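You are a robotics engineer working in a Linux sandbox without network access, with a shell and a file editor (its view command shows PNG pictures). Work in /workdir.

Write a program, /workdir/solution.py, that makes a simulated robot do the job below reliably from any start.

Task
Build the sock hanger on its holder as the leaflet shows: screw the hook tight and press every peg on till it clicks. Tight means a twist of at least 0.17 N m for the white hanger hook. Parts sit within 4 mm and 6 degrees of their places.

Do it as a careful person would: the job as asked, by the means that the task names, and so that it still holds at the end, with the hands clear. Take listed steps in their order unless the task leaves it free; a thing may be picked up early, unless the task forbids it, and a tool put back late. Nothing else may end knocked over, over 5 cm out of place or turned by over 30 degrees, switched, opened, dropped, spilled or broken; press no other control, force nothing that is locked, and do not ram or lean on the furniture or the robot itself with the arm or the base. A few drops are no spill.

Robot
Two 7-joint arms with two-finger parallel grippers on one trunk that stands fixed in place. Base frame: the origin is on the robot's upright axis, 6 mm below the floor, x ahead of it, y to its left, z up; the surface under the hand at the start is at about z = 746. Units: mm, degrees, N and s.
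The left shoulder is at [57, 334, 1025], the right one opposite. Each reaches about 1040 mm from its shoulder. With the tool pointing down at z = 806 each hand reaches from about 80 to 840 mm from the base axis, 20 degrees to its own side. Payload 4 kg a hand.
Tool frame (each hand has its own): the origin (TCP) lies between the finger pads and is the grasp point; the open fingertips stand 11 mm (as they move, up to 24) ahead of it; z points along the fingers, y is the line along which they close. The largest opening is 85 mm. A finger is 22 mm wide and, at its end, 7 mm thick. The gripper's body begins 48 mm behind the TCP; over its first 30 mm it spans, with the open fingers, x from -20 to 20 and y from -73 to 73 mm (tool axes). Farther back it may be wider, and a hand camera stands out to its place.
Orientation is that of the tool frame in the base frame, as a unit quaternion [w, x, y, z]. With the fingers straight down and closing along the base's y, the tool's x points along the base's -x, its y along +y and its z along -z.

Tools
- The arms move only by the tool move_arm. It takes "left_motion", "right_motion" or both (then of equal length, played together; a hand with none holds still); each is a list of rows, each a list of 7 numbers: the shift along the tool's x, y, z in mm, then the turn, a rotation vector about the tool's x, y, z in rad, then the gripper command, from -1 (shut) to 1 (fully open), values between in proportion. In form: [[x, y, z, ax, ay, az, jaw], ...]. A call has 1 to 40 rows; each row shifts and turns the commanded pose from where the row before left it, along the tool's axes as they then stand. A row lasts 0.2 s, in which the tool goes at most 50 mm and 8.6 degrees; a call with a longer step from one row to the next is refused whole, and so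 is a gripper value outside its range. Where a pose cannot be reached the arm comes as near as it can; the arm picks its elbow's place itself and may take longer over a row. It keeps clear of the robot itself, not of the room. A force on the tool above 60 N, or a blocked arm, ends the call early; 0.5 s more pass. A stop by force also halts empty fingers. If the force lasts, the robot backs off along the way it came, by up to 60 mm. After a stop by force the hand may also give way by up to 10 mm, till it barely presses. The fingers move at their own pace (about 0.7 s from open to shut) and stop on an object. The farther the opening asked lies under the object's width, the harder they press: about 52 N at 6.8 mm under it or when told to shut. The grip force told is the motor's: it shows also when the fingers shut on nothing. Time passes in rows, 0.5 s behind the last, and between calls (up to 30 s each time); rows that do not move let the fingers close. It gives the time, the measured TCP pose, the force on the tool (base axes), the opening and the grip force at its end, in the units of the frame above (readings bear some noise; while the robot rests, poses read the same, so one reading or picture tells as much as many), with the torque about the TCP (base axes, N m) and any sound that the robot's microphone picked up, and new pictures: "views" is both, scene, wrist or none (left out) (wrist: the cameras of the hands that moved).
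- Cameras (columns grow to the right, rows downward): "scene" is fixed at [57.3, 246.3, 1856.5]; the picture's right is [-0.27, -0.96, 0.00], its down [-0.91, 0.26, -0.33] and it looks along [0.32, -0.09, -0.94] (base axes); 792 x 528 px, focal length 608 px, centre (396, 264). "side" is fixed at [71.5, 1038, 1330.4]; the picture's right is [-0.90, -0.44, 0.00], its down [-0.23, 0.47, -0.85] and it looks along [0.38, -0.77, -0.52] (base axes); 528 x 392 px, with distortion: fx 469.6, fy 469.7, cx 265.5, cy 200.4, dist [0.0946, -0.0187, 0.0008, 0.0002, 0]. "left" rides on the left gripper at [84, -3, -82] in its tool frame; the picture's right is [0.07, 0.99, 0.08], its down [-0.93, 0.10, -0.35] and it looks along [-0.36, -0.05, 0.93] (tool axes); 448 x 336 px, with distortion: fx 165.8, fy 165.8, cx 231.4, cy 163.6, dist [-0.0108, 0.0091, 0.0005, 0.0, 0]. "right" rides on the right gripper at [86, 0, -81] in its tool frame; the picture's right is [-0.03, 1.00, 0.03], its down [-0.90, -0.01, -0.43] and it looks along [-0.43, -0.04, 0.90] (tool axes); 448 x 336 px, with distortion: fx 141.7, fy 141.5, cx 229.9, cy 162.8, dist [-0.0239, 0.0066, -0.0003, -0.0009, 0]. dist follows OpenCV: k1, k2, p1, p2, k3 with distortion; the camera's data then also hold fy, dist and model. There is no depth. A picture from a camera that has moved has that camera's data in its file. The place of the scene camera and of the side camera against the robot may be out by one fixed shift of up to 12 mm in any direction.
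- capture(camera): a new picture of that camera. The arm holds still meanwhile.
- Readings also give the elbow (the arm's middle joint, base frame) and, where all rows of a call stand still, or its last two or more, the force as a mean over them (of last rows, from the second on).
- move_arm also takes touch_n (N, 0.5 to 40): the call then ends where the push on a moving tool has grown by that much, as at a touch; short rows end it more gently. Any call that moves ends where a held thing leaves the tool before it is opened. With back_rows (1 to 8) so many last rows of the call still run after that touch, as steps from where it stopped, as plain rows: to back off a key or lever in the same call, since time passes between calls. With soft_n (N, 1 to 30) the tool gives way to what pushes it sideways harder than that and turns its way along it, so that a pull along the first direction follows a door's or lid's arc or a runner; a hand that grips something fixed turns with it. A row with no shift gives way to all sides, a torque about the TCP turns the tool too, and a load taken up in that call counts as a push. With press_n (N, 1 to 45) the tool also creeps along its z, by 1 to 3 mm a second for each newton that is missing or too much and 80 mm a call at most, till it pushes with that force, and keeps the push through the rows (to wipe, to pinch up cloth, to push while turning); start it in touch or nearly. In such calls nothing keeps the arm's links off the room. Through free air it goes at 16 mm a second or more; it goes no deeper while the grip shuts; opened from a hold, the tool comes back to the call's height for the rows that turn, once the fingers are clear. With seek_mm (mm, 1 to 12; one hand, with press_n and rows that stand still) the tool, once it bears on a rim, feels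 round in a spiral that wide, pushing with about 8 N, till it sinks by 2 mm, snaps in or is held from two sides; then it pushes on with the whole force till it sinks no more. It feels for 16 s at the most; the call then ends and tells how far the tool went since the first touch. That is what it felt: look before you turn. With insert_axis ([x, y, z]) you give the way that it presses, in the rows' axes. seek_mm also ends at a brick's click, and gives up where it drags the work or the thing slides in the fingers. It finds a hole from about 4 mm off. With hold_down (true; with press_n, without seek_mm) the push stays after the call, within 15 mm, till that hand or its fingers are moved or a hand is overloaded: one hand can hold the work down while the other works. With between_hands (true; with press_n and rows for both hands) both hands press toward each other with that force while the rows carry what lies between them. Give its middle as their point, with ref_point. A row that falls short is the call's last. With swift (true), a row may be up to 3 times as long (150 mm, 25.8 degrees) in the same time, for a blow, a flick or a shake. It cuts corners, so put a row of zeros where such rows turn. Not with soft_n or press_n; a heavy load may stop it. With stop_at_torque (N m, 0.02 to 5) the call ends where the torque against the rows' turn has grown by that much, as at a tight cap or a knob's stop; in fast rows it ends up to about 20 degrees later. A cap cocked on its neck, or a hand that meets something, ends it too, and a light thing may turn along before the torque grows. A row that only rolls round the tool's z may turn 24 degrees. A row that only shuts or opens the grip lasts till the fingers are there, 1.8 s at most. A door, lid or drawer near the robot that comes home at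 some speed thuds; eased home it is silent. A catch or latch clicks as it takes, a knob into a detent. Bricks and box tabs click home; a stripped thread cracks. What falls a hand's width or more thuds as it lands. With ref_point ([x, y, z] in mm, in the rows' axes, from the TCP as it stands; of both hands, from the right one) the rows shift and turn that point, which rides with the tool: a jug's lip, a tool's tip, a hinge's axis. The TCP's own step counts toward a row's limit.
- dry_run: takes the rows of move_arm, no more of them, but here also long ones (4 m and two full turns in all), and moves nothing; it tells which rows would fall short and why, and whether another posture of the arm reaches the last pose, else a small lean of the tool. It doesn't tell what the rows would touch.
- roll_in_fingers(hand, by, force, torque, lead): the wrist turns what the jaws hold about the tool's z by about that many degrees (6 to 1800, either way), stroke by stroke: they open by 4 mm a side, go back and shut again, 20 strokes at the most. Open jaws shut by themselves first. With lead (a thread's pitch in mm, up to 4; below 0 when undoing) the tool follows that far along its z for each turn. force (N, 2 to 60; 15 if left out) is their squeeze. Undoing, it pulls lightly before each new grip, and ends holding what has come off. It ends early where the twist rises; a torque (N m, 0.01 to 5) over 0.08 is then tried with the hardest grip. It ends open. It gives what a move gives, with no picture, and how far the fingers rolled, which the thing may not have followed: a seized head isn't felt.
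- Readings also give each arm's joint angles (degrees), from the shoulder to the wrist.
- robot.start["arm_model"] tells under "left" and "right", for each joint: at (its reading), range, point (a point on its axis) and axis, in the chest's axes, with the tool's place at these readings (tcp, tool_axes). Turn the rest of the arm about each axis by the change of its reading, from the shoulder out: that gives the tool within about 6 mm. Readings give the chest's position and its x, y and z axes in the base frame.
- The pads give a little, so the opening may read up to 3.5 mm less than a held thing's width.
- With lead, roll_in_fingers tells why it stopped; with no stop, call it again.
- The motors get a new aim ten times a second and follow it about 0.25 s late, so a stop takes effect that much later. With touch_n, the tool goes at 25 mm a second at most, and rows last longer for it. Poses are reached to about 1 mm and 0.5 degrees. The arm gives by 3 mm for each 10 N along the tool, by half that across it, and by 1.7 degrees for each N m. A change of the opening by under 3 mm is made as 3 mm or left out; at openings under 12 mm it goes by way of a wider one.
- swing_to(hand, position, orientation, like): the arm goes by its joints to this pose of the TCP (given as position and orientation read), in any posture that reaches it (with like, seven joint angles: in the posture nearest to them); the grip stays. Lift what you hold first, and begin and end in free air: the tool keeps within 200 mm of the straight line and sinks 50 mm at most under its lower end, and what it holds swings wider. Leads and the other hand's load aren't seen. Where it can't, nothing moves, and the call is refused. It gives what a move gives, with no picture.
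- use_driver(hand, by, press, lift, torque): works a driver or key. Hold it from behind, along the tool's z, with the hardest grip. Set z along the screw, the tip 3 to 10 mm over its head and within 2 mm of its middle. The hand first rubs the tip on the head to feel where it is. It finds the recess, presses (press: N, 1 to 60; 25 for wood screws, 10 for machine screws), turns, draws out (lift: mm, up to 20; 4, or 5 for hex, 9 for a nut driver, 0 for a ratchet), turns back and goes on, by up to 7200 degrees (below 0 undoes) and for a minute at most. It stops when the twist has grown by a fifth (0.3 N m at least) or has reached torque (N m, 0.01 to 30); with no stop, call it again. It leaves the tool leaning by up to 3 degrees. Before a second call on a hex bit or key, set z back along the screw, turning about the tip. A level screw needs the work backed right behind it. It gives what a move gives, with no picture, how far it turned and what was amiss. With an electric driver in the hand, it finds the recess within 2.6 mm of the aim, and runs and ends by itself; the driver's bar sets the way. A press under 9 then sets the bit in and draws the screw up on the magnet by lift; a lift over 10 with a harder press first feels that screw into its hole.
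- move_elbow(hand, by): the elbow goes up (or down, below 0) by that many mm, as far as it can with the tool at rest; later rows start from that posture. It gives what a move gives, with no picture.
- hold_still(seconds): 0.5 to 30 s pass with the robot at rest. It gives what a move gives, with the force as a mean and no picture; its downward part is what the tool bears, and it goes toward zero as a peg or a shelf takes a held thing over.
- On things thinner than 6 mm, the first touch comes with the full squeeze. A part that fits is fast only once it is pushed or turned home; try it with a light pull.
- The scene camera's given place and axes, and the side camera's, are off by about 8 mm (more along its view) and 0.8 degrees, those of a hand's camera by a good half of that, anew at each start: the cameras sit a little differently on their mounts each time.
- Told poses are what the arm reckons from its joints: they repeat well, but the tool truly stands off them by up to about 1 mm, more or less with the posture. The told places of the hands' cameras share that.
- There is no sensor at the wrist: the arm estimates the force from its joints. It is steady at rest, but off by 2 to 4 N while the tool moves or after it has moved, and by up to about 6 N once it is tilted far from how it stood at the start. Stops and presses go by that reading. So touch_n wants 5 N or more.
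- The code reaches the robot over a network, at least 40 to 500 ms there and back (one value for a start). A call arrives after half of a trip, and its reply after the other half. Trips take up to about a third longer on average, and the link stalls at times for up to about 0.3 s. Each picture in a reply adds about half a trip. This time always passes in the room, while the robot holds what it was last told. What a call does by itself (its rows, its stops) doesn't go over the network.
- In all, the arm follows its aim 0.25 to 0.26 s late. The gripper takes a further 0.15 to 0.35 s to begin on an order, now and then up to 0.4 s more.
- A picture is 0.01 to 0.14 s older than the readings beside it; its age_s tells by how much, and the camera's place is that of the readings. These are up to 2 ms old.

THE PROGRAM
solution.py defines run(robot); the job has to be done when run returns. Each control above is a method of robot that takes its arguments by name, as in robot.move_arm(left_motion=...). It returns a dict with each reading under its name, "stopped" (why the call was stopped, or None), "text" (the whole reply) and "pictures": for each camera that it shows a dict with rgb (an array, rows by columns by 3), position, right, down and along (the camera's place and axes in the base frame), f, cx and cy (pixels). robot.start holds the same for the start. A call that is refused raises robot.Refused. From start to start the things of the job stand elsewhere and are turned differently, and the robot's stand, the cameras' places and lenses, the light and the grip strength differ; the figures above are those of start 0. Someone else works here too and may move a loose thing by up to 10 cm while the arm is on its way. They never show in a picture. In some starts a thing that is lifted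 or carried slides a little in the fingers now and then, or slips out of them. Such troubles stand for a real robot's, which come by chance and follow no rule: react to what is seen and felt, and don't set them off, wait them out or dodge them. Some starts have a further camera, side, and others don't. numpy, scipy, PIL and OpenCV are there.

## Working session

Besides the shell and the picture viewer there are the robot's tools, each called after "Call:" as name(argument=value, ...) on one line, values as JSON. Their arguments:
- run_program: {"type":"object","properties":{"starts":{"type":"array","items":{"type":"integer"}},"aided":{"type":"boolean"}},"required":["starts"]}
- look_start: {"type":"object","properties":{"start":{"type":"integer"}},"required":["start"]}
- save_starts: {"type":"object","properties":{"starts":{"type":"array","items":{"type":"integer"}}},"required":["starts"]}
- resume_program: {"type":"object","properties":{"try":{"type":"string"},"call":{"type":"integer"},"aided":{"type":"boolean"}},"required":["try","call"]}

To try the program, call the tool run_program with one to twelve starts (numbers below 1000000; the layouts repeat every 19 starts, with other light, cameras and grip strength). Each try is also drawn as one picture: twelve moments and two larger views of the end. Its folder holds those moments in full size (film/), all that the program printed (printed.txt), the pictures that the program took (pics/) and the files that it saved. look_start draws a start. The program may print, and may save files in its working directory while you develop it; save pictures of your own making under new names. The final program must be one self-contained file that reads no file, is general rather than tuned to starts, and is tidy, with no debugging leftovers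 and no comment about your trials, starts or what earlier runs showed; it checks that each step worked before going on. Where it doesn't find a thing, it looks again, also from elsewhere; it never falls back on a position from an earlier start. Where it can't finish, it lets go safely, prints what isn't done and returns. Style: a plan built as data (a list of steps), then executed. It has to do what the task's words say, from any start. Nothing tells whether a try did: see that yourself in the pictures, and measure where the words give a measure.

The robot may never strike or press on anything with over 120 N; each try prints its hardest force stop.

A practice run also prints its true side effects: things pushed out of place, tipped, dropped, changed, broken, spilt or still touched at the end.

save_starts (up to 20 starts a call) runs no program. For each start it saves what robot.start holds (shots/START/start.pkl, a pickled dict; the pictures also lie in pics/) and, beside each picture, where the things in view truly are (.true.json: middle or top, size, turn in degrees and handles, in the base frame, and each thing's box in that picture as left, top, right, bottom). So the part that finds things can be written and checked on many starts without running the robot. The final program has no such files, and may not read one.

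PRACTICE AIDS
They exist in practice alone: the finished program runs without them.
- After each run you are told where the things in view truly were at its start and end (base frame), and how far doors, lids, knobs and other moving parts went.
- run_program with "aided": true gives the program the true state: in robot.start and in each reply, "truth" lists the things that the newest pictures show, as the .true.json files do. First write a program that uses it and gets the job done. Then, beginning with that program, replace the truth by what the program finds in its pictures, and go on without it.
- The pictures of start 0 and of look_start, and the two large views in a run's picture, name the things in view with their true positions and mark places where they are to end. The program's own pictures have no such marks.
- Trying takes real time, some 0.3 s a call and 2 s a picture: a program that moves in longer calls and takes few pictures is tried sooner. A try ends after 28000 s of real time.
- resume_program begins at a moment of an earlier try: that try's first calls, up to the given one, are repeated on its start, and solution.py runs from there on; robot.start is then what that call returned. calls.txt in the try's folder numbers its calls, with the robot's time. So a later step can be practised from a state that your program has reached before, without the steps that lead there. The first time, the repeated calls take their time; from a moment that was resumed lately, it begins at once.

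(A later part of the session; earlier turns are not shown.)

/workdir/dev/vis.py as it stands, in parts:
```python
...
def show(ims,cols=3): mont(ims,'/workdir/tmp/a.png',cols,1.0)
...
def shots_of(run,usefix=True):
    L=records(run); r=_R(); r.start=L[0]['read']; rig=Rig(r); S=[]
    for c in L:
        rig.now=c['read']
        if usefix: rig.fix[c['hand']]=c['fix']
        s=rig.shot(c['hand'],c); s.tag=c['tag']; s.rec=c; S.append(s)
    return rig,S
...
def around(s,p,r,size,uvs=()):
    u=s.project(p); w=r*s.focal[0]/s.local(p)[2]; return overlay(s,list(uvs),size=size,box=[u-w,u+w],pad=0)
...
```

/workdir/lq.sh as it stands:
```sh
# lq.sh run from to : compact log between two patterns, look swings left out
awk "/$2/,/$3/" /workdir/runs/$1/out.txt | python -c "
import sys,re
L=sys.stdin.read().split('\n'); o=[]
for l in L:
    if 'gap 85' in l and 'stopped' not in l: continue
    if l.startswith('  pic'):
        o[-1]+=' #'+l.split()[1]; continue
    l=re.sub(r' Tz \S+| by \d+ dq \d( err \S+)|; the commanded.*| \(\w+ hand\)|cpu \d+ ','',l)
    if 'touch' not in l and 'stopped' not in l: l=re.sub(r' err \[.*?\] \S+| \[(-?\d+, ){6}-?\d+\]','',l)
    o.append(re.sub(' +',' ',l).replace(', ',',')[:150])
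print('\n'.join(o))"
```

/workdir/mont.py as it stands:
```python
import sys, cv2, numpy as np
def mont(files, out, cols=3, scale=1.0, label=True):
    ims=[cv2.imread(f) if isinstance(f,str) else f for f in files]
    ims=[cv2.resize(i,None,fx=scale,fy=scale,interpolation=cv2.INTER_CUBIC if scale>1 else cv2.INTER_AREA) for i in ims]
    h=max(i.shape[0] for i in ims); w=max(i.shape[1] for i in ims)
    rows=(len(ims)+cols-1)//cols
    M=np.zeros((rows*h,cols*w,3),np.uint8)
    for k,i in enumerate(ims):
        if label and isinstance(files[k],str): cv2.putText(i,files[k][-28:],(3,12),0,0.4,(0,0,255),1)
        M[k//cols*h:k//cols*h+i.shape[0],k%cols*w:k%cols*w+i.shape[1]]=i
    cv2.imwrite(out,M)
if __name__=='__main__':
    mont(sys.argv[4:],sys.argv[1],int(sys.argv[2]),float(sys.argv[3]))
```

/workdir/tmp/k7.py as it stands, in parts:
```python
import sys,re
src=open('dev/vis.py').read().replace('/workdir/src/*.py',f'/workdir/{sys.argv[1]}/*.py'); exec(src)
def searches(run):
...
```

Call:
run_program(starts=[132,133,134,135,136,137,138,139,140,141,142,143], aided=true)

```text
start 132: the program ran to its end; ended at 2017 s after 789 calls; force stops 0; side effects: none; picture: runs/038_start132/film.png
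truly, at the start (base frame, mm): teal hanger arm middle [414.0, 113.0, 742.0], turned -6.0 degrees; teal hanger arm middle [405.0, 210.0, 742.0], turned 8.0 degrees; teal hanger arm middle [386.0, 330.0, 742.0], turned 82.0 degrees; teal hanger arm middle [554.0, 210.0, 742.0], turned -104.0 degrees; teal hanger arm middle [365.0, -139.0, 742.0], turned -30.0 degrees; teal hanger arm middle [653.0, 128.0, 742.0], turned -74.0 degrees; white hanger hook middle [572.0, -229.0, 763.0], turned 79.0 degrees; pink sock peg middle [390.0, -361.0, 778.0], turned -75.0 degrees; pink sock peg middle [363.0, -261.0, 778.0], turned -75.0 degrees; pink sock peg middle [340.0, -375.0, 778.0], turned -75.0 degrees; pink sock peg middle [481.0, 448.0, 778.0], turned 7.0 degrees; pink sock peg middle [313.0, -274.0, 778.0], turned -75.0 degrees; pink sock peg middle [533.0, 454.0, 778.0], turned 7.0 degrees; yellow sock peg middle [436.0, 390.0, 778.0], turned 7.0 degrees; yellow sock peg middle [430.0, 441.0, 778.0], turned 7.0 degrees; yellow sock peg middle [377.0, -311.0, 778.0], turned -75.0 degrees
truly, at the end (base frame, mm): teal hanger arm middle [553.0, 5.0, 834.0], turned 27.0 degrees; teal hanger arm middle [548.0, -80.0, 834.0], turned -34.0 degrees; teal hanger arm middle [409.0, 14.0, 834.0], turned 146.0 degrees; teal hanger arm middle [403.0, -70.0, 834.0], turned -153.0 degrees; teal hanger arm middle [485.0, 51.0, 834.0], turned 86.0 degrees; teal hanger arm middle [473.0, -117.0, 834.0], turned -94.0 degrees; white hanger hook middle [478.0, -33.0, 900.0], turned -121.0 degrees; pink sock peg middle [402.0, 24.0, 807.0], turned 148.0 degrees; pink sock peg middle [490.0, 61.0, 807.0], turned 87.0 degrees; pink sock peg middle [565.0, 6.0, 807.0], turned 28.0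 degrees; pink sock peg middle [392.0, -71.0, 807.0], turned -154.0 degrees; pink sock peg middle [467.0, -128.0, 807.0], turned -95.0 degrees; pink sock peg middle [554.0, -90.0, 807.0], turned -34.0 degrees; yellow sock peg middle [365.0, 49.0, 807.0], turned 147.0 degrees; yellow sock peg middle [351.0, -91.0, 807.0], turned -154.0 degrees; yellow sock peg middle [592.0, -115.0, 807.0], turned -33.0 degrees
The hanger is built.

start 133: the program ran to its end; ended at 1173 s after 402 calls; force stops 0; side effects: none; picture: runs/038_start133/film.png
truly, at the start (base frame, mm): teal hanger arm middle [283.0, 176.0, 757.0], turned -99.0 degrees; teal hanger arm middle [337.0, 344.0, 757.0], turned 180.0 degrees; teal hanger arm middle [392.0, 396.0, 757.0], turned 3.0 degrees; teal hanger arm middle [648.0, 334.0, 757.0], turned 7.0 degrees; teal hanger arm middle [611.0, 246.0, 757.0], turned -25.0 degrees; teal hanger arm middle [609.0, 445.0, 757.0], turned 62.0 degrees; white hanger hook middle [328.0, 586.0, 778.0], turned 58.0 degrees; yellow sock peg middle [653.0, -97.0, 794.0], turned -119.0 degrees; yellow sock peg middle [399.0, -66.0, 794.0], turned -101.0 degrees; yellow sock peg middle [337.0, -108.0, 794.0], turned -101.0 degrees; yellow sock peg middle [379.0, -170.0, 794.0], turned -101.0 degrees; yellow sock peg middle [628.0, -144.0, 794.0], turned -119.0 degrees; yellow sock peg middle [347.0, -56.0, 794.0], turned -101.0 degrees; pink sock peg middle [607.0, -72.0, 794.0], turned -119.0 degrees; pink sock peg middle [389.0, -118.0, 794.0], turned -101.0 degrees; pink sock peg middle [581.0, -119.0, 794.0], turned -119.0 degrees
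truly, at the end (base frame, mm): teal hanger arm middle [379.0, 118.0, 851.0], turned -151.0 degrees; teal hanger arm middle [381.0, 204.0, 851.0], turned 148.0 degrees; teal hanger arm middle [452.0, 73.0, 851.0], turned -91.0 degrees; teal hanger arm middle [530.0, 200.0, 851.0], turned 29.0 degrees; teal hanger arm middle [527.0, 114.0, 851.0], turned -31.0 degrees; teal hanger arm middle [457.0, 245.0, 851.0], turned 88.0 degrees; white hanger hook middle [433.0, 158.0, 927.0], turned -150.0 degrees; yellow sock peg middle [653.0, -97.0, 794.0], turned -119.0 degrees; yellow sock peg middle [399.0, -66.0, 794.0], turned -101.0 degrees; yellow sock peg middle [337.0, -108.0, 794.0], turned -101.0 degrees; yellow sock peg middle [379.0, -170.0, 794.0], turned -101.0 degrees; yellow sock peg middle [628.0, -144.0, 794.0], turned -119.0 degrees; yellow sock peg middle [347.0, -56.0, 794.0], turned -101.0 degrees; pink sock peg middle [607.0, -72.0, 794.0], turned -119.0 degrees; pink sock peg middle [389.0, -118.0, 794.0], turned -101.0 degrees; pink sock peg middle [581.0, -119.0, 794.0], turned -119.0 degrees
Not done: set the hook on the hub; screw the hook tight; squ

start 134: the program ran to its end; ended at 2664 s after 1004 calls; force stops 0; side effects: none; picture: runs/038_start134/film.png
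truly, at the start (base frame, mm): teal hanger arm middle [552.0, 155.0, 761.0], turned 10.0 degrees; teal hanger arm middle [485.0, 271.0, 761.0], turned 25.0 degrees; teal hanger arm middle [709.0, 191.0, 761.0], turned -4.0 degrees; teal hanger arm middle [469.0, -156.0, 761.0], turned -52.0 degrees; teal hanger arm middle [434.0, 351.0, 761.0], turned 96.0 degrees; teal hanger arm middle [502.0, 502.0, 761.0], turned 145.0 degrees; white hanger hook middle [703.0, -225.0, 781.0], turned -95.0 degrees; pink sock peg middle [756.0, 352.0, 797.0], turned -97.0 degrees; pink sock peg middle [794.0, 244.0, 797.0], turned -97.0 degrees; pink sock peg middle [750.0, 301.0, 797.0], turned -97.0 degrees; pink sock peg middle [536.0, -371.0, 797.0], turned -90.0 degrees; pink sock peg middle [743.0, 250.0, 797.0], turned -97.0 degrees; pink sock peg middle [534.0, -269.0, 797.0], turned -90.0 degrees; yellow sock peg middle [483.0, -270.0, 797.0], turned -89.0 degrees; yellow sock peg middle [807.0, 345.0, 797.0], turned -96.0 degrees; yellow sock peg middle [484.0, -321.0, 797.0], turned -89.0 degrees
truly, at the end (base frame, mm): teal hanger arm middle [685.0, -47.0, 851.0], turned -29.0 degrees; teal hanger arm middle [543.0, -48.0, 851.0], turned -150.0 degrees; teal hanger arm middle [613.0, 76.0, 851.0], turned 90.0 degrees; teal hanger arm middle [615.0, -89.0, 851.0], turned -89.0 degrees; teal hanger arm middle [685.0, 34.0, 851.0], turned 29.0 degrees; teal hanger arm middle [542.0, 34.0, 851.0], turned 150.0 degrees; white hanger hook middle [613.0, -7.0, 916.0], turned 101.0 degrees; pink sock peg middle [618.0, 87.0, 825.0], turned 90.0 degrees; pink sock peg middle [610.0, -100.0, 825.0], turned -91.0 degrees; pink sock peg middle [531.0, -50.0, 825.0],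 turned -151.0 degrees; pink sock peg middle [692.0, -56.0, 825.0], turned -31.0 degrees; pink sock peg middle [535.0, 43.0, 825.0], turned 149.0 degrees; pink sock peg middle [697.0, 35.0, 825.0], turned 29.0 degrees; yellow sock peg middle [618.0, 131.0, 825.0], turned 92.0 degrees; yellow sock peg middle [493.0, -72.0, 825.0], turned -150.0 degrees; yellow sock peg middle [496.0, 65.0, 825.0], turned 151.0 degrees
The hanger is built.

start 135: the program ran to its end; ended at 1405 s after 496 calls; force stops 0; side effects: none; picture: runs/038_start135/film.png
truly, at the start (base frame, mm): teal hanger arm middle [346.0, 399.0, 749.0], turned 84.0 degrees; teal hanger arm middle [406.0, 327.0, 749.0], turned -94.0 degrees; teal hanger arm middle [372.0, 187.0, 749.0], turned 177.0 degrees; teal hanger arm middle [276.0, -18.0, 749.0], turned -100.0 degrees; teal hanger arm middle [524.0, 202.0, 749.0], turned -25.0 degrees; teal hanger arm middle [573.0, 313.0, 749.0], turned -33.0 degrees; white hanger hook middle [544.0, 406.0, 769.0], turned -12.0 degrees; yellow sock peg middle [305.0, -215.0, 785.0], turned -98.0 degrees; yellow sock peg middle [432.0, -135.0, 785.0], turned -60.0 degrees; yellow sock peg middle [481.0, -223.0, 785.0], turned -60.0 degrees; yellow sock peg middle [351.0, -270.0, 785.0], turned -96.0 degrees; yellow sock peg middle [476.0, -110.0, 785.0], turned -60.0 degrees; yellow sock peg middle [300.0, -266.0, 785.0], turned -96.0 degrees; pink sock peg middle [295.0, -316.0, 785.0], turned -97.0 degrees; pink sock peg middle [356.0, -220.0, 785.0], turned -97.0 degrees; pink sock peg middle [525.0, -199.0, 785.0], turned -61.0 degrees
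truly, at the end (base frame, mm): teal hanger arm middle [506.0, 75.0, 839.0], turned 25.0 degrees; teal hanger arm middle [500.0, -7.0, 839.0], turned -34.0 degrees; teal hanger arm middle [365.0, 85.0, 839.0], turned 146.0 degrees; teal hanger arm middle [427.0, -42.0, 839.0], turned -94.0 degrees; teal hanger arm middle [359.0, 4.0, 839.0], turned -154.0 degrees; teal hanger arm middle [438.0, 121.0, 839.0], turned 85.0 degrees; white hanger hook middle [432.0, 39.0, 903.0], turned -137.0 degrees; yellow sock peg middle [305.0, -215.0, 785.0], turned -98.0 degrees; yellow sock peg middle [432.0, -135.0, 785.0], turned -60.0 degrees; yellow sock peg middle [481.0, -223.0, 785.0], turned -60.0 degrees; yellow sock peg middle [351.0, -248.0, 792.0], turned -107.0 degrees; yellow sock peg middle [329.0, 26.0, 762.0], turned -143.0 degrees; yellow sock peg middle [300.0, -266.0, 785.0], turned -96.0 degrees; pink sock peg middle [295.0, -316.0, 785.0], turned -97.0 degrees; pink sock peg middle [357.0, -217.0, 785.0], turned -95.0 degrees; pink sock peg middle [525.0, -199.0, 785.0], turned -61.0 degrees
Not done: press on inner peg 1; press on inner peg 2; press

start 136: the program ran to its end; ended at 4672 s after 1647 calls; force stops 0; side effects: none; picture: runs/038_start136/film.png
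truly, at the start (base frame, mm): teal hanger arm middle [311.0, 13.0, 749.0], turned -64.0 degrees; teal hanger arm middle [396.0, 347.0, 749.0], turned 71.0 degrees; teal hanger arm middle [262.0, 401.0, 749.0], turned 133.0 degrees; teal hanger arm middle [516.0, 259.0, 749.0], turned -45.0 degrees; teal hanger arm middle [605.0, 331.0, 749.0], turned 97.0 degrees; teal hanger arm middle [555.0, 489.0, 749.0], turned -24.0 degrees; white hanger hook middle [574.0, -42.0, 769.0], turned 83.0 degrees; pink sock peg middle [318.0, 644.0, 784.0], turned -139.0 degrees; pink sock peg middle [313.0, 573.0, 784.0], turned -139.0 degrees; pink sock peg middle [280.0, 611.0, 784.0], turned -139.0 degrees; pink sock peg middle [337.0, -203.0, 784.0], turned -60.0 degrees; pink sock peg middle [243.0, 578.0, 784.0], turned -139.0 degrees; pink sock peg middle [311.0, -160.0, 784.0], turned -60.0 degrees; yellow sock peg middle [351.0, 606.0, 784.0], turned -138.0 degrees; yellow sock peg middle [328.0, -92.0, 784.0], turned -59.0 degrees; yellow sock peg middle [286.0, -117.0, 784.0], turned -59.0 degrees
truly, at the end (base frame, mm): teal hanger arm middle [472.0, 173.0, 837.0], turned 31.0 degrees; teal hanger arm middle [333.0, 91.0, 837.0], turned -150.0 degrees; teal hanger arm middle [332.0, 171.0, 837.0], turned 151.0 degrees; teal hanger arm middle [473.0, 94.0, 837.0], turned -28.0 degrees; teal hanger arm middle [402.0, 212.0, 837.0], turned 91.0 degrees; teal hanger arm middle [405.0, 52.0, 837.0], turned -88.0 degrees; white hanger hook middle [403.0, 132.0, 900.0], turned 105.0 degrees; pink sock peg middle [407.0, 223.0, 812.0], turned 93.0 degrees; pink sock peg middle [322.0, 90.0, 812.0], turned -150.0 degrees; pink sock peg middle [480.0, 85.0, 812.0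], turned -27.0 degrees; pink sock peg middle [483.0, 175.0, 812.0], turned 31.0 degrees; pink sock peg middle [325.0, 179.0, 813.0], turned 148.0 degrees; pink sock peg middle [400.0, 41.0, 812.0], turned -88.0 degrees; yellow sock peg middle [288.0, 201.0, 812.0], turned 150.0 degrees; yellow sock peg middle [406.0, 266.0, 812.0], turned 92.0 degrees; yellow sock peg middle [520.0, 197.0, 811.0], turned 32.0 degrees
The hanger is built.

start 137: the program ran to its end; ended at 2346 s after 917 calls; force stops 0; side effects: none; picture: runs/038_start137/film.png
truly, at the start (base frame, mm): teal hanger arm middle [400.0, 376.0, 747.0], turned -167.0 degrees; teal hanger arm middle [294.0, 281.0, 747.0], turned -112.0 degrees; teal hanger arm middle [400.0, 474.0, 747.0], turned 9.0 degrees; teal hanger arm middle [519.0, 343.0, 747.0], turned -8.0 degrees; teal hanger arm middle [548.0, 437.0, 747.0], turned 2.0 degrees; teal hanger arm middle [316.0, 610.0, 747.0], turned 83.0 degrees; white hanger hook middle [455.0, 598.0, 769.0], turned 36.0 degrees; yellow sock peg middle [624.0, -120.0, 785.0], turned -98.0 degrees; yellow sock peg middle [382.0, -88.0, 785.0], turned -83.0 degrees; yellow sock peg middle [617.0, -173.0, 785.0], turned -98.0 degrees; yellow sock peg middle [396.0, -194.0, 785.0], turned -83.0 degrees; yellow sock peg middle [342.0, -201.0, 785.0], turned -83.0 degrees; yellow sock peg middle [564.0, -167.0, 785.0], turned -98.0 degrees; pink sock peg middle [577.0, -60.0, 785.0], turned -97.0 degrees; pink sock peg middle [329.0, -95.0, 785.0], turned -82.0 degrees; pink sock peg middle [630.0, -67.0, 785.0], turned -97.0 degrees
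truly, at the end (base frame, mm): teal hanger arm middle [431.0, 251.0, 842.0], turned 92.0 degrees; teal hanger arm middle [439.0, 79.0, 842.0], turned -87.0 degrees; teal hanger arm middle [358.0, 205.0, 842.0], turned 153.0 degrees; teal hanger arm middle [362.0, 119.0, 842.0], turned -148.0 degrees; teal hanger arm middle [511.0, 125.0, 842.0], turned -27.0 degrees; teal hanger arm middle [508.0, 210.0, 842.0], turned 31.0 degrees; white hanger hook middle [434.0, 165.0, 910.0], turned 177.0 degrees; yellow sock peg middle [434.0, 67.0, 815.0], turned -87.0 degrees; yellow sock peg middle [436.0, 263.0, 815.0], turned 93.0 degrees; yellow sock peg middle [350.0, 214.0, 815.0], turned 152.0 degrees; yellow sock peg middle [520.0, 211.0, 815.0], turned 32.0 degrees; yellow sock peg middle [519.0, 116.0, 815.0], turned -27.0 degrees; yellow sock peg middle [350.0, 117.0, 815.0], turned -149.0 degrees; pink sock peg middle [309.0, 235.0, 815.0], turned 152.0 degrees; pink sock peg middle [434.0, 309.0, 815.0], turned 94.0 degrees; pink sock peg middle [560.0, 94.0, 815.0], turned -28.0 degrees
The hanger is built.

start 138: the program ran to its end; ended at 2516 s after 861 calls; force stops 0; side effects: none; picture: runs/038_start138/film.png
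truly, at the start (base frame, mm): teal hanger arm middle [352.0, 130.0, 747.0], turned -12.0 degrees; teal hanger arm middle [421.0, 81.0, 747.0], turned 6.0 degrees; teal hanger arm middle [429.0, 249.0, 747.0], turned 79.0 degrees; teal hanger arm middle [365.0, 246.0, 747.0], turned 76.0 degrees; teal hanger arm middle [527.0, 98.0, 747.0], turned 60.0 degrees; teal hanger arm middle [469.0, 222.0, 747.0], turned -92.0 degrees; white hanger hook middle [535.0, 288.0, 768.0], turned -56.0 degrees; yellow sock peg middle [456.0, -374.0, 783.0], turned -87.0 degrees; yellow sock peg middle [341.0, -340.0, 783.0], turned -96.0 degrees; yellow sock peg middle [454.0, -324.0, 783.0], turned -87.0 degrees; yellow sock peg middle [336.0, -390.0, 783.0], turned -96.0 degrees; yellow sock peg middle [409.0, -427.0, 783.0], turned -87.0 degrees; yellow sock peg middle [331.0, -440.0, 783.0], turned -96.0 degrees; pink sock peg middle [403.0, -327.0, 783.0], turned -87.0 degrees; pink sock peg middle [286.0, -385.0, 783.0], turned -96.0 degrees; pink sock peg middle [406.0, -377.0, 783.0], turned -87.0 degrees
truly, at the end (base frame, mm): teal hanger arm middle [495.0, -125.0, 837.0], turned -34.0 degrees; teal hanger arm middle [420.0, -160.0, 837.0], turned -95.0 degrees; teal hanger arm middle [437.0, 2.0, 837.0], turned 83.0 degrees; teal hanger arm middle [502.0, -44.0, 837.0], turned 26.0 degrees; teal hanger arm middle [362.0, -32.0, 837.0], turned 145.0 degrees; teal hanger arm middle [354.0, -113.0, 837.0], turned -155.0 degrees; white hanger hook middle [428.0, -79.0, 900.0], turned -28.0 degrees; yellow sock peg middle [443.0, 12.0, 811.0], turned 84.0 degrees; yellow sock peg middle [501.0, -135.0, 811.0], turned -33.0 degrees; yellow sock peg middle [415.0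, -170.0, 811.0], turned -97.0 degrees; yellow sock peg middle [342.0, -113.0, 811.0], turned -154.0 degrees; yellow sock peg middle [513.0, -44.0, 811.0], turned 27.0 degrees; yellow sock peg middle [356.0, -22.0, 811.0], turned 145.0 degrees; pink sock peg middle [303.0, -131.0, 811.0], turned -157.0 degrees; pink sock peg middle [411.0, -213.0, 811.0], turned -94.0 degrees; pink sock peg middle [552.0, -25.0, 811.0], turned 24.0 degrees
The hanger is built.

start 139: the program ran to its end; ended at 3404 s after 1171 calls; force stops 0; side effects: none; picture: runs/038_start139/film.png
truly, at the start (base frame, mm): teal hanger arm middle [494.0, 196.0, 755.0], turned -34.0 degrees; teal hanger arm middle [345.0, 189.0, 755.0], turned -16.0 degrees; teal hanger arm middle [369.0, 283.0, 755.0], turned -13.0 degrees; teal hanger arm middle [529.0, 434.0, 755.0], turned 83.0 degrees; teal hanger arm middle [640.0, -43.0, 755.0], turned -106.0 degrees; teal hanger arm middle [288.0, 70.0, 755.0], turned 97.0 degrees; white hanger hook middle [417.0, 417.0, 776.0], turned -152.0 degrees; yellow sock peg middle [508.0, -167.0, 792.0], turned -121.0 degrees; yellow sock peg middle [378.0, -244.0, 792.0], turned -88.0 degrees; yellow sock peg middle [328.0, -298.0, 792.0], turned -88.0 degrees; yellow sock peg middle [380.0, -296.0, 792.0], turned -88.0 degrees; yellow sock peg middle [452.0, -254.0, 792.0], turned -121.0 degrees; yellow sock peg middle [381.0, -348.0, 792.0], turned -88.0 degrees; pink sock peg middle [496.0, -282.0, 792.0], turned -123.0 degrees; pink sock peg middle [552.0, -195.0, 792.0], turned -123.0 degrees; pink sock peg middle [480.0, -211.0, 792.0], turned -123.0 degrees
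truly, at the end (base frame, mm): teal hanger arm middle [363.0, -36.0, 847.0], turned -149.0 degrees; teal hanger arm middle [435.0, 91.0, 847.0], turned 90.0 degrees; teal hanger arm middle [435.0, -77.0, 847.0], turned -90.0 degrees; teal hanger arm middle [507.0, 49.0, 847.0], turned 30.0 degrees; teal hanger arm middle [507.0, -35.0, 847.0], turned -30.0 degrees; teal hanger arm middle [363.0, 49.0, 847.0], turned 149.0 degrees; white hanger hook middle [435.0, 7.0, 913.0], turned -95.0 degrees; yellow sock peg middle [356.0, 59.0, 821.0], turned 151.0 degrees; yellow sock peg middle [514.0, -45.0, 821.0], turned -29.0 degrees; yellow sock peg middle [439.0, 102.0, 821.0], turned 91.0 degrees; yellow sock peg middle [519.0, 50.0, 821.0], turned 31.0 degrees; yellow sock peg middle [430.0, -88.0, 821.0], turned -88.0 degrees; yellow sock peg middle [351.0, -37.0, 821.0], turned -150.0 degrees; pink sock peg middle [439.0, 147.0, 821.0], turned 92.0 degrees; pink sock peg middle [430.0, -133.0, 821.0], turned -89.0 degrees; pink sock peg middle [312.0, -60.0, 821.0], turned -148.0 degrees
The hanger is built.

start 140: the program ran to its end; ended at 1422 s after 462 calls; force stops 0; side effects: none; picture: runs/038_start140/film.png
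truly, at the start (base frame, mm): teal hanger arm middle [312.0, 390.0, 750.0], turned -171.0 degrees; teal hanger arm middle [257.0, 66.0, 750.0], turned -128.0 degrees; teal hanger arm middle [306.0, 330.0, 750.0], turned -8.0 degrees; teal hanger arm middle [579.0, -57.0, 750.0], turned -62.0 degrees; teal hanger arm middle [544.0, 183.0, 750.0], turned 156.0 degrees; teal hanger arm middle [483.0, 387.0, 750.0], turned 111.0 degrees; white hanger hook middle [358.0, 223.0, 771.0], turned -14.0 degrees; pink sock peg middle [365.0, -275.0, 786.0], turned -94.0 degrees; pink sock peg middle [492.0, -243.0, 786.0], turned -105.0 degrees; pink sock peg middle [370.0, -174.0, 786.0], turned -94.0 degrees; pink sock peg middle [554.0, -207.0, 786.0], turned -105.0 degrees; pink sock peg middle [541.0, -256.0, 786.0], turned -102.0 degrees; pink sock peg middle [319.0, -172.0, 786.0], turned -94.0 degrees; yellow sock peg middle [367.0, -225.0, 786.0], turned -93.0 degrees; yellow sock peg middle [567.0, -158.0, 786.0], turned -103.0 degrees; yellow sock peg middle [317.0, -222.0, 786.0], turned -93.0 degrees
truly, at the end (base frame, mm): teal hanger arm middle [346.0, 71.0, 840.0], turned 149.0 degrees; teal hanger arm middle [344.0, -9.0, 840.0], turned -152.0 degrees; teal hanger arm middle [415.0, -52.0, 840.0], turned -91.0 degrees; teal hanger arm middle [485.0, -12.0, 840.0], turned -31.0 degrees; teal hanger arm middle [416.0, 111.0, 840.0], turned 89.0 degrees; teal hanger arm middle [487.0, 68.0, 840.0], turned 29.0 degrees; white hanger hook middle [412.0, -233.0, 775.0], turned -118.0 degrees; pink sock peg middle [363.0, -275.0, 786.0], turned -94.0 degrees; pink sock peg middle [495.0, -244.0, 786.0], turned -104.0 degrees; pink sock peg middle [368.0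, -174.0, 786.0], turned -94.0 degrees; pink sock peg middle [557.0, -207.0, 786.0], turned -104.0 degrees; pink sock peg middle [545.0, -256.0, 786.0], turned -101.0 degrees; pink sock peg middle [317.0, -172.0, 786.0], turned -94.0 degrees; yellow sock peg middle [362.0, -224.0, 787.0], turned -92.0 degrees; yellow sock peg middle [568.0, -157.0, 786.0], turned -102.0 degrees; yellow sock peg middle [314.0, -222.0, 786.0], turned -93.0 degrees
Not done: set the hook on the hub; screw the hook tight; squ

start 141: the program ran to its end; ended at 2597 s after 1065 calls; force stops 0; side effects: none; picture: runs/038_start141/film.png
truly, at the start (base frame, mm): teal hanger arm middle [470.0, 236.0, 750.0], turned 14.0 degrees; teal hanger arm middle [321.0, 486.0, 750.0], turned 104.0 degrees; teal hanger arm middle [344.0, 171.0, 750.0], turned -134.0 degrees; teal hanger arm middle [286.0, 295.0, 750.0], turned 99.0 degrees; teal hanger arm middle [642.0, 132.0, 750.0], turned 1.0 degrees; teal hanger arm middle [374.0, 377.0, 750.0], turned -175.0 degrees; white hanger hook middle [629.0, 438.0, 770.0], turned 70.0 degrees; pink sock peg middle [522.0, -212.0, 785.0], turned -107.0 degrees; pink sock peg middle [409.0, -202.0, 785.0], turned -89.0 degrees; pink sock peg middle [359.0, -202.0, 785.0], turned -89.0 degrees; pink sock peg middle [555.0, -274.0, 785.0], turned -107.0 degrees; pink sock peg middle [409.0, -252.0, 785.0], turned -87.0 degrees; pink sock peg middle [359.0, -251.0, 785.0], turned -89.0 degrees; yellow sock peg middle [508.0, -259.0, 785.0], turned -109.0 degrees; yellow sock peg middle [493.0, -307.0, 785.0], turned -109.0 degrees; yellow sock peg middle [540.0, -322.0, 785.0], turned -109.0 degrees
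truly, at the end (base frame, mm): teal hanger arm middle [403.0, 100.0, 838.0], turned 148.0 degrees; teal hanger arm middle [542.0, 95.0, 838.0], turned 28.0 degrees; teal hanger arm middle [469.0, -23.0, 838.0], turned -92.0 degrees; teal hanger arm middle [473.0, 138.0, 838.0], turned 88.0 degrees; teal hanger arm middle [541.0, 16.0, 838.0], turned -30.0 degrees; teal hanger arm middle [401.0, 19.0, 838.0], turned -151.0 degrees; white hanger hook middle [471.0, 58.0, 901.0], turned 160.0 degrees; pink sock peg middle [464.0, -33.0, 812.0], turned -91.0 degrees; pink sock peg middle [397.0, 109.0, 812.0], turned 148.0 degrees; pink sock peg middle [547.0, 6.0, 812.0], turned -28.0 degrees; pink sock peg middle [553.0, 96.0, 812.0], turned 29.0 degrees; pink sock peg middle [478.0, 148.0, 812.0], turned 89.0 degrees; pink sock peg middle [389.0, 18.0, 812.0], turned -150.0 degrees; yellow sock peg middle [463.0, -76.0, 812.0], turned -91.0 degrees; yellow sock peg middle [584.0, -15.0, 812.0], turned -31.0 degrees; yellow sock peg middle [592.0, 116.0, 812.0], turned 27.0 degrees
The hanger is built.

start 142: the program ran to its end; ended at 2551 s after 989 calls; force stops 0; side effects: none; picture: runs/038_start142/film.png
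truly, at the start (base frame, mm): teal hanger arm middle [387.0, 174.0, 746.0], turned -9.0 degrees; teal hanger arm middle [408.0, 397.0, 746.0], turned 152.0 degrees; teal hanger arm middle [249.0, 352.0, 746.0], turned 103.0 degrees; teal hanger arm middle [286.0, 98.0, 746.0], turned 175.0 degrees; teal hanger arm middle [559.0, -44.0, 746.0], turned -93.0 degrees; teal hanger arm middle [551.0, 135.0, 746.0], turned -115.0 degrees; white hanger hook middle [362.0, 270.0, 768.0], turned -14.0 degrees; pink sock peg middle [563.0, -231.0, 784.0], turned -128.0 degrees; pink sock peg middle [360.0, -373.0, 784.0], turned -58.0 degrees; pink sock peg middle [302.0, -283.0, 784.0], turned -58.0 degrees; pink sock peg middle [331.0, -328.0, 784.0], turned -58.0 degrees; pink sock peg middle [286.0, -356.0, 784.0], turned -58.0 degrees; pink sock peg middle [315.0, -401.0, 784.0], turned -58.0 degrees; yellow sock peg middle [257.0, -311.0, 784.0], turned -58.0 degrees; yellow sock peg middle [530.0, -273.0, 784.0], turned -128.0 degrees; yellow sock peg middle [497.0, -315.0, 784.0], turned -128.0 degrees
truly, at the end (base frame, mm): teal hanger arm middle [482.0, -91.0, 841.0], turned -29.0 degrees; teal hanger arm middle [480.0, -5.0, 841.0], turned 31.0 degrees; teal hanger arm middle [408.0, 37.0, 841.0], turned 89.0 degrees; teal hanger arm middle [332.0, -92.0, 841.0], turned -150.0 degrees; teal hanger arm middle [332.0, -5.0, 841.0], turned 150.0 degrees; teal hanger arm middle [407.0, -135.0, 841.0], turned -89.0 degrees; white hanger hook middle [407.0, -49.0, 908.0], turned -66.0 degrees; pink sock peg middle [402.0, -146.0, 814.0], turned -89.0 degrees; pink sock peg middle [320.0, -94.0, 814.0], turned -149.0 degrees; pink sock peg middle [489.0, -101.0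, 814.0], turned -29.0 degrees; pink sock peg middle [325.0, 5.0, 814.0], turned 151.0 degrees; pink sock peg middle [493.0, -3.0, 814.0], turned 30.0 degrees; pink sock peg middle [413.0, 49.0, 814.0], turned 88.0 degrees; yellow sock peg middle [414.0, 95.0, 814.0], turned 90.0 degrees; yellow sock peg middle [403.0, -192.0, 814.0], turned -90.0 degrees; yellow sock peg middle [532.0, 20.0, 814.0], turned 31.0 degrees
The hanger is built.

start 143: the program ran to its end; ended at 1685 s after 513 calls; force stops 0; side effects: none; picture: runs/038_start143/film.png
truly, at the start (base frame, mm): teal hanger arm middle [358.0, 122.0, 756.0], turned 68.0 degrees; teal hanger arm middle [370.0, 249.0, 756.0], turned 3.0 degrees; teal hanger arm middle [414.0, 313.0, 756.0], turned 0.0 degrees; teal hanger arm middle [493.0, 158.0, 756.0], turned -3.0 degrees; teal hanger arm middle [546.0, 242.0, 756.0], turned -5.0 degrees; teal hanger arm middle [370.0, 381.0, 756.0], turned 10.0 degrees; white hanger hook middle [515.0, 439.0, 777.0], turned 69.0 degrees; pink sock peg middle [382.0, -239.0, 792.0], turned -101.0 degrees; pink sock peg middle [581.0, -188.0, 792.0], turned -76.0 degrees; pink sock peg middle [422.0, -301.0, 792.0], turned -101.0 degrees; pink sock peg middle [594.0, -239.0, 792.0], turned -76.0 degrees; pink sock peg middle [531.0, -201.0, 792.0], turned -76.0 degrees; pink sock peg middle [607.0, -290.0, 792.0], turned -76.0 degrees; yellow sock peg middle [393.0, -188.0, 792.0], turned -102.0 degrees; yellow sock peg middle [444.0, -199.0, 792.0], turned -102.0 degrees; yellow sock peg middle [433.0, -250.0, 792.0], turned -102.0 degrees
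truly, at the end (base frame, mm): teal hanger arm middle [422.0, 45.0, 848.0], turned 152.0 degrees; teal hanger arm middle [494.0, 89.0, 848.0], turned 92.0 degrees; teal hanger arm middle [423.0, -40.0, 848.0], turned -149.0 degrees; teal hanger arm middle [571.0, -36.0, 848.0], turned -28.0 degrees; teal hanger arm middle [569.0, 48.0, 848.0], turned 32.0 degrees; teal hanger arm middle [496.0, -80.0, 848.0], turned -90.0 degrees; white hanger hook middle [496.0, 4.0, 915.0], turned 32.0 degrees; pink sock peg middle [381.0, -239.0, 792.0], turned -101.0 degrees; pink sock peg middle [581.0, -188.0, 792.0], turned -76.0 degrees; pink sock peg middle [421.0, -301.0, 792.0], turned -101.0 degrees; pink sock peg middle [499.0, -162.0, 757.0], turned -36.0 degrees; pink sock peg middle [530.0, -201.0, 792.0], turned -76.0 degrees; pink sock peg middle [411.0, -41.0, 822.0], turned -148.0 degrees; yellow sock peg middle [392.0, -188.0, 792.0], turned -102.0 degrees; yellow sock peg middle [444.0, -199.0, 792.0], turned -102.0 degrees; yellow sock peg middle [432.0, -250.0, 792.0], turned -102.0 degrees
Not done: press on inner peg 2; press on inner peg 3; press
```

```bash
cd /workdir; for r in 133 140; do echo == $r; sh lq.sh 038_start$r 'set the hook on the hub 0' 'ZZZ' | grep -v "swing\|move\|take_stock" | cut -c1-150 | head -32; done; echo == 135;  sh lq.sh 038_start135 'inner peg 1 0' 'ZZZ' | grep -v "swing\|move\|take_stock" | cut -c1-150 | head -50; echo == 143;  sh lq.sh 038_start143 'inner peg 2 0' 'ZZZ' | grep -v "swing\|move\|take_stock" | cut -c1-150 | head -40
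```

```text
== 133
STEP set the hook on the hub 0 call 164
 > choose left at [325.9,586.1,779.4] to [453.8,159.4,872.2] hub tilt 48 w 9
 > confirm true[1.3,-1.5,0.0] -158 t94 [1.1,-0.4,-0.1,-2.4,-0.1,-0.3] q0.96
Could not set the hook on the hub yet: FORCED
STEP set the hook on the hub 1 call 179 #53 #54 #55 #56
 > search_round [452.2,164.4,837.0] [('hook','plastic',1)] arm true[-0.2,0.9,-1.5] 1 t0 True #57 #58 #59 #60
 > search_round [257.0,723.5,763.3] [('hook','plastic',1)] arm true[-0.2,0.9,-1.5] 1 t0 True
Could not set the hook on the hub yet: not found: 1 hook
STEP set the hook on the hub 2 call 221 #69 #70 #71 #72
 > search_round [243.4,641.6,763.6] [('hook','plastic',1)] arm true[-0.2,0.9,-1.5] 1 t0 True
Could not set the hook on the hub yet: not found: 1 hook
STEP set the hook on the hub 3 call 251 #81 #82 #83 #84
 > search_round [259.7,719.2,763.3] [('hook','plastic',1)] arm true[-0.2,0.9,-1.5] 1 t0 True
Could not set the hook on the hub yet: not found: 1 hook
STEP set the hook on the hub 4 call 282 #93 #94 #95 #96
 > search_round [239.3,704.8,763.1] [('hook','plastic',1)] arm true[-0.2,0.9,-1.5] 1 t0 True
Could not set the hook on the hub yet: not found: 1 hook
STEP set the hook on the hub 5 call 311 #104 #105 #106 #107
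 > search_round [243.8,643.0,763.6] [('hook','plastic',1)] arm true[-0.2,0.9,-1.5] 1 t0 True
Could not set the hook on the hub yet: not found: 1 hook
STEP set the hook on the hub 6 call 341 #116 #117 #118 #119
 > search_round [257.4,715.1,763.2] [('hook','plastic',1)] arm true[-0.2,0.9,-1.5] 1 t0 True
Could not set the hook on the hub yet: not found: 1 hook
STEP set the hook on the hub 7 call 372 #128 #129 #130 #131
 > search_round [240.8,727.4,763.5] [('hook','plastic',1)] arm true[-0.2,0.9,-1.5] 1 t0 True
Could not set the hook on the hub yet: not found: 1 hook
Not done: set the hook on the hub; screw the hook tight; square the hanger for the inner pegs; press on inner peg 1; press on inner peg 2; press on in

== 140
STEP set the hook on the hub 0 call 135
 > choose left at [356.9,223.0,771.3] to [415.0,29.1,859.3] hub tilt 84 w 8
 > confirm true[0.2,0.3,0.2] 177 t94 [0.9,-0.0,-0.1,0.2,0.1,-0.1] q0.95
Could not set the hook on the hub yet: FORCED
STEP set the hook on the hub 1 call 150 #44 #45 #46 #47
 > search_round [378.0,174.1,830.1] [] hook true[0.1,0.7,-0.0] 180 t108 False
 > choose right at [287.7,290.9,758.6] to [400.0,160.0,1027.6] holder tilt 108 w 19
 > choose left at [404.0,162.1,1081.8] to [415.0,29.1,859.3] hub tilt 12 w 8
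 > confirm true[2.5,1.0,0.8] -178 t15 [-0.7,-0.1,0.0,2.0,0.1,7.6] q0.75
Could not set the hook on the hub yet: the hook or a thing near it is not where it was seen
 > lower False [1.1,-23.4,-6.5,-0.0,-0.3,-0.1]
STEP set the hook on the hub 2 call 196
 > search_round [403.5,161.7,830.1] [('hook','plastic',1)] arm true[-1.0,-0.8,-0.5] -1 t0 True
 > search_round [367.6,610.1,757.3] [('hook','plastic',1)] arm true[-1.0,-0.8,-0.5] -1 t0 True
 > search_round [265.1,-76.8,755.2] [('hook','plastic',1)] arm true[-1.0,-0.8,-0.5] -1 t0 True
Could not set the hook on the hub yet: not found: 1 hook
STEP set the hook on the hub 3 call 250 #72 #73 #74 #75
 > search_round [286.6,604.4,757.2] [('hook','plastic',1)] arm true[-1.0,-0.8,-0.5] -1 t0 True
Could not set the hook on the hub yet: not found: 1 hook
STEP set the hook on the hub 4 call 279
 > search_round [200.5,577.6,756.4] [('hook','plastic',1)] arm true[-1.0,-0.8,-0.5] -1 t0 True
 > search_round [299.9,-614.6,758.4] [('hook','plastic',1)] arm true[-1.0,-0.8,-0.5] -1 t0 True
Could not set the hook on the hub yet: not found: 1 hook
STEP set the hook on the hub 5 call 319
Could not set the hook on the hub yet: the left hand was stopped: stopped in row 2: the arm was blocked (hand on the other arm)
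STEP set the hook on the hub 6 call 322
 > search_round [246.3,-17.1,755.2] [('hook','plastic',1)] arm true[-1.0,-0.8,-0.5] -1 t0 True #106 #107
 > search_round [318.3,-620.1,757.0] [('hook','plastic',1)] arm true[-1.0,-0.8,-0.5] -1 t0 True
Could not set the hook on the hub yet: not found: 1 hook
STEP set the hook on the hub 7 call 367
 > search_round [295.9,-613.4,758.4] [('hook','plastic',1)] arm true[-1.0,-0.8,-0.5] -1 t0 True
 > search_round [264.6,-562.5,840.1] [('hook','plastic',1)] arm true[-1.0,-0.8,-0.5] -1 t0 True
== 135
STEP press on inner peg 1 0 call 304
 > choose left at [476.2,-110.0,785.3] to [350.0,-1.0,855.5] arm tilt 0 w 19
 > confirm true[-0.5,-0.5,-0.3] 2 t0 [-0.3,0.5,0.0,0.0,-0.1,-1.9] q0.76
Could not press on inner peg 1 yet: the left hand was stopped: stopped in row 7: the held thing left the tool
STEP press on inner peg 1 1 call 315
 > search_round [346.0,7.8,829.0] [] peg true[1.3,1.6,0.2] -2 t90 False
 > choose SHOVE
 > confirm true[0.0,0.1,0.8] 0 t0 [1.0,-0.0,0.0,-0.1,0.0,-1.0] q0.55
 > lower False [0.2,-0.2,16.9,0.3,0.2,0.1]
 > search_round [396.3,22.0,760.4] [('peg','yellow',1)] peg true[-0.2,1.6,-0.1] 1 t90 False
 > search_round [350.0,-270.5,801.1] [] peg true[-4.6,1.6,-1.0] 46 t38 False
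 > choose right at [328.8,26.0,760.4] to [440.5,342.1,757.9] holder tilt 70 w 17
Could not press on inner peg 1 yet: no free way for the right hand
STEP press on inner peg 1 2 call 387
 > choose right at [328.8,26.0,760.4] to [440.5,342.1,757.9] holder tilt 70 w 17
Could not press on inner peg 1 yet: no free way for the right hand
STEP press on inner peg 1 3 call 396
 > choose right at [328.8,26.0,760.4] to [440.5,342.1,757.9] holder tilt 70 w 17
Could not press on inner peg 1 yet: no free way for the right hand
STEP press on inner peg 1 4 call 405
 > choose right at [328.8,26.0,760.4] to [370.3,365.3,757.9] holder tilt 62 w 19
Could not press on inner peg 1 yet: no free way for the right hand
STEP press on inner peg 1 5 call 414
 > choose right at [328.8,26.0,760.4] to [440.5,342.1,757.9] holder tilt 70 w 17
Could not press on inner peg 1 yet: no free way for the right hand
STEP press on inner peg 1 6 call 422
 > choose right at [328.8,26.0,760.4] to [440.5,342.1,757.9] holder tilt 62 w 19
Could not press on inner peg 1 yet: no free way for the right hand
STEP press on inner peg 1 7 call 430
 > choose right at [328.8,26.0,760.4] to [440.5,342.1,757.9] holder tilt 70 w 17
Could not press on inner peg 1 yet: no free way for the right hand
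Not done: press on inner peg 1; press on inner peg 2; press on inner peg 3; press on inner peg 4; press on inner peg 5; press on inner peg 6; square t

== 143
STEP press on inner peg 2 0 call 385
 > choose right at [594.8,-240.1,793.2] to [413.4,49.6,866.2] arm tilt 0 w 20
 > confirm true[-1.3,-0.7,-1.2] -0 t0 [-0.2,0.0,0.0,0.1,-0.0,-0.2] q0.82
Could not press on inner peg 2 yet: FORCED
STEP press on inner peg 2 1 call 398 #67 #68 #69 #70
 > search_round [519.1,-115.7,835.2] [] peg true[-2.0,-3.4,-0.2] -1 t100 False
 > choose right at [499.7,-158.6,762.4] to [560.2,372.6,759.7] holder tilt 20 w 25
Could not press on inner peg 2 yet: the peg did not come out
STEP press on inner peg 2 2 call 419 #71 #72 #73 #74
 > search_round [499.7,-158.6,762.4] [] peg true[-2.4,-0.2,-0.6] 1 t90 False
 > choose SHOVE
Could not press on inner peg 2 yet: no hand can get at the loose peg
STEP press on inner peg 2 3 call 436 #75 #76 #77 #78
 > search_round [500.5,-163.9,757.2] [] peg true[-2.2,-0.2,-1.0] 0 t90 False
 > choose SHOVE
Could not press on inner peg 2 yet: no hand can get at the loose peg
STEP press on inner peg 2 4 call 451 #79 #80 #81 #82
 > search_round [500.2,-164.1,757.2] [] peg true[-2.4,-0.2,-0.5] 1 t90 False
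 > choose SHOVE
Could not press on inner peg 2 yet: no hand can get at the loose peg
STEP press on inner peg 2 5 call 466 #83 #84 #85 #86
 > search_round [500.6,-163.9,757.2] [] peg true[-2.2,-0.2,-0.3] 1 t90 False
 > choose SHOVE
Could not press on inner peg 2 yet: no hand can get at the loose peg
STEP press on inner peg 2 6 call 481 #87 #88 #89 #90
 > search_round [500.6,-163.6,757.2] [] peg true[-2.3,-0.2,-1.1] 0 t90 False
 > choose SHOVE
Could not press on inner peg 2 yet: no hand can get at the loose peg
STEP press on inner peg 2 7 call 496 #91 #92 #93 #94
 > search_round [500.1,-164.3,757.2] [] peg true[-2.4,-0.2,-0.3] 1 t90 False
 > choose SHOVE
Could not press on inner peg 2 yet: no hand can get at the loose peg
Not done: press on inner peg 2; press on inner peg 3; press on inner peg 4; press on inner peg 5; press on inner peg 6; square the hanger for the oute
```

```bash
cd /workdir && cat > tmp/k5.py <<'E'
exec(open('dev/vis.py').read())
ims=[]
for run,idx,p,r in (('038_start133',(53,54,55,56),[445,158,900],110),('038_start143',(67,68,71,72),[499,-162,757],110),('038_start140',(48,49,50,51),[404,162,1060],110)):
    rig,S=shots_of(run)
    for i in idx:
        m=around(S[i],np.array(p,float),r,380); cv2.putText(m,f'{i}',(3,12),0,0.45,(0,0,255),1); ims.append(m)
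show(ims,4)
E
OMP_NUM_THREADS=1 python tmp/k5.py;  sh lq.sh 038_start140 'set the hook on the hub 1' 'set the hook on the hub 2' | cut -c1-170 | tail -32; sh lq.sh 038_start140 'set the hook on the hub 4' 'set the hook on the hub 6' | cut -c1-170 | tail -22
```

```text
 > search_round [378.0,174.1,830.1] [] hook true[0.1,0.7,-0.0] 180 t108 False
 > choose right at [287.7,290.9,758.6] to [400.0,160.0,1027.6] holder tilt 108 w 19
 462 move r [ 400 -423 1146] F[-1.1,0.5,2.5] gap 29.9 
 472-476 swing r [ 534 -85 1034] gap 29.9 
 476-479 swing r [290 288 847] gap 29.9 
 484 move r [298 288 777] err [0.7,-0.3,-0.1] 0.2 F[-2.0,-0.2,3.0] gap 29.9 touch_n=11 
 485 move r [299 288 777] F[-1.9,-0.1,3.1] gap 12.1 
 488 move r [298 288 811] err [-0.9,-0.2,-0.5] 0.2 F[-0.7,0.4,0.4] gap 12.1 touch_n=11 
 490 move r [297 288 915] F[-0.3,-0.2,1.9] gap 12.1 
 490-492 swing r [270 226 877] gap 12.1 
 492-494 swing r [258 200 908] gap 12.1 
 494-496 swing(2,) r [302 187 984] gap 12.1 
 496-498 swing(2,) r [ 409 149 1064] gap 12.1 
 494-498 swing r [ 409 149 1064] gap 12.1  #48 #49 #50
 > choose left at [404.0,162.1,1081.8] to [415.0,29.1,859.3] hub tilt 12 w 8
 544 move l [ 404 297 1155] F[3.0,0.0,1.6] gap 19.2 
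 544-549 swing l [ 400 498 1146] gap 19.2 
 549-554 swing l [ 408 166 1186] gap 19.2  #51
 > confirm true[2.5,1.0,0.8] -178 t15 [-0.7,-0.1,0.0,2.0,0.1,7.6] q0.75
Could not set the hook on the hub yet: the hook or a thing near it is not where it was seen
 558 move l [ 408 166 1230] err [0.2,0.5,-0.4] 0.2 F[0.8,-0.6,-1.0] gap 19.2 touch_n=15 
 558-562 swing l [ 400 498 1146] gap 19.2 
 564 move r [ 409 149 1070] err [-0.5,-0.1,1.1] 0.0 F[0.1,-0.4,-4.2] gap 12.1 touch_n=10 
 564-567 swing r [336 7 946] gap 12.1 
 567-570 swing r [ 431 -239 969] gap 12.1 
 571 move r [ 431 -239 829] F[-0.6,-2.1,3.1] gap 11.6 
 576 move r [ 431 -239 774] err [-0.9,0.1,29.3] 0.4 F[-1.4,-0.7,3.6] gap 11.6 touch_n=6 stopped in row 17: the force on
 > lower False [1.1,-23.4,-6.5,-0.0,-0.3,-0.1]
 577 move r [ 430 -239 803] F[-1.1,-0.7,2.8] gap 22.8 
 579 move r [ 430 -239 848] F[-3.0,-0.5,1.5] gap 22.8 
STEP set the hook on the hub 2 call 196

 > take_stock [('hook','plastic',1)]
 962 move l [ 400 498 1146] F[2.9,-0.3,-1.4] gap 84.8 
 965-970 swing l [135 568 898] gap 84.8  #92
 970-984 swing l [244 478 869] gap 84.8  #93
 984-987 swing l [308 594 869] gap 84.8  #94
 > search_round [200.5,577.6,756.4] [('hook','plastic',1)] arm true[-1.0,-0.8,-0.5] -1 t0 True
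 1000-1010 swing l [ 400 498 1146] gap 84.8  #95
 1019 move l [ 400 499 1146] F[2.5,0.4,-0.7] gap 84.8 
 1027-1031 swing l [ 664 46 1038] gap 84.8 
 1031-1034 swing l [ 384 -468 874] gap 84.8  #96
 1034-1039 swing l [ 316 -487 848] gap 84.8  #97
 1042 move l [ 316 -487 1093] F[0.0,0.9,-7.7] gap 84.8 
 > search_round [299.9,-614.6,758.4] [('hook','plastic',1)] arm true[-1.0,-0.8,-0.5] -1 t0 True
Could not set the hook on the hub yet: not found: 1 hook
 1053 move l [ 316 -490 1120] err [5.4,-6.4,-43.2] 1.5 F[1.2,0.9,-0.7] gap 84.8 touch_n=15 stopped in row 7: the arm was bl
STEP set the hook on the hub 5 call 319
 1054 move l [ 322 -496 1076] F[1.9,0.3,0.2] gap 84.8 
 1056 move l [ 321 -496 1109] err [1.3,-5.2,-29.6] 1.1 F[2.2,-1.3,-0.1] gap 84.8 stopped in row 2: the arm was bl
Could not set the hook on the hub yet: the left hand was stopped: stopped in row 2: the arm was blocked (hand on the other arm)
 1060 move l [ 322 -501 1124] err [2.3,-5.4,-41.0] 2.7 F[2.5,0.1,-1.1] gap 84.8 touch_n=15 stopped in row 7: the arm was bl
STEP set the hook on the hub 6 call 322
```

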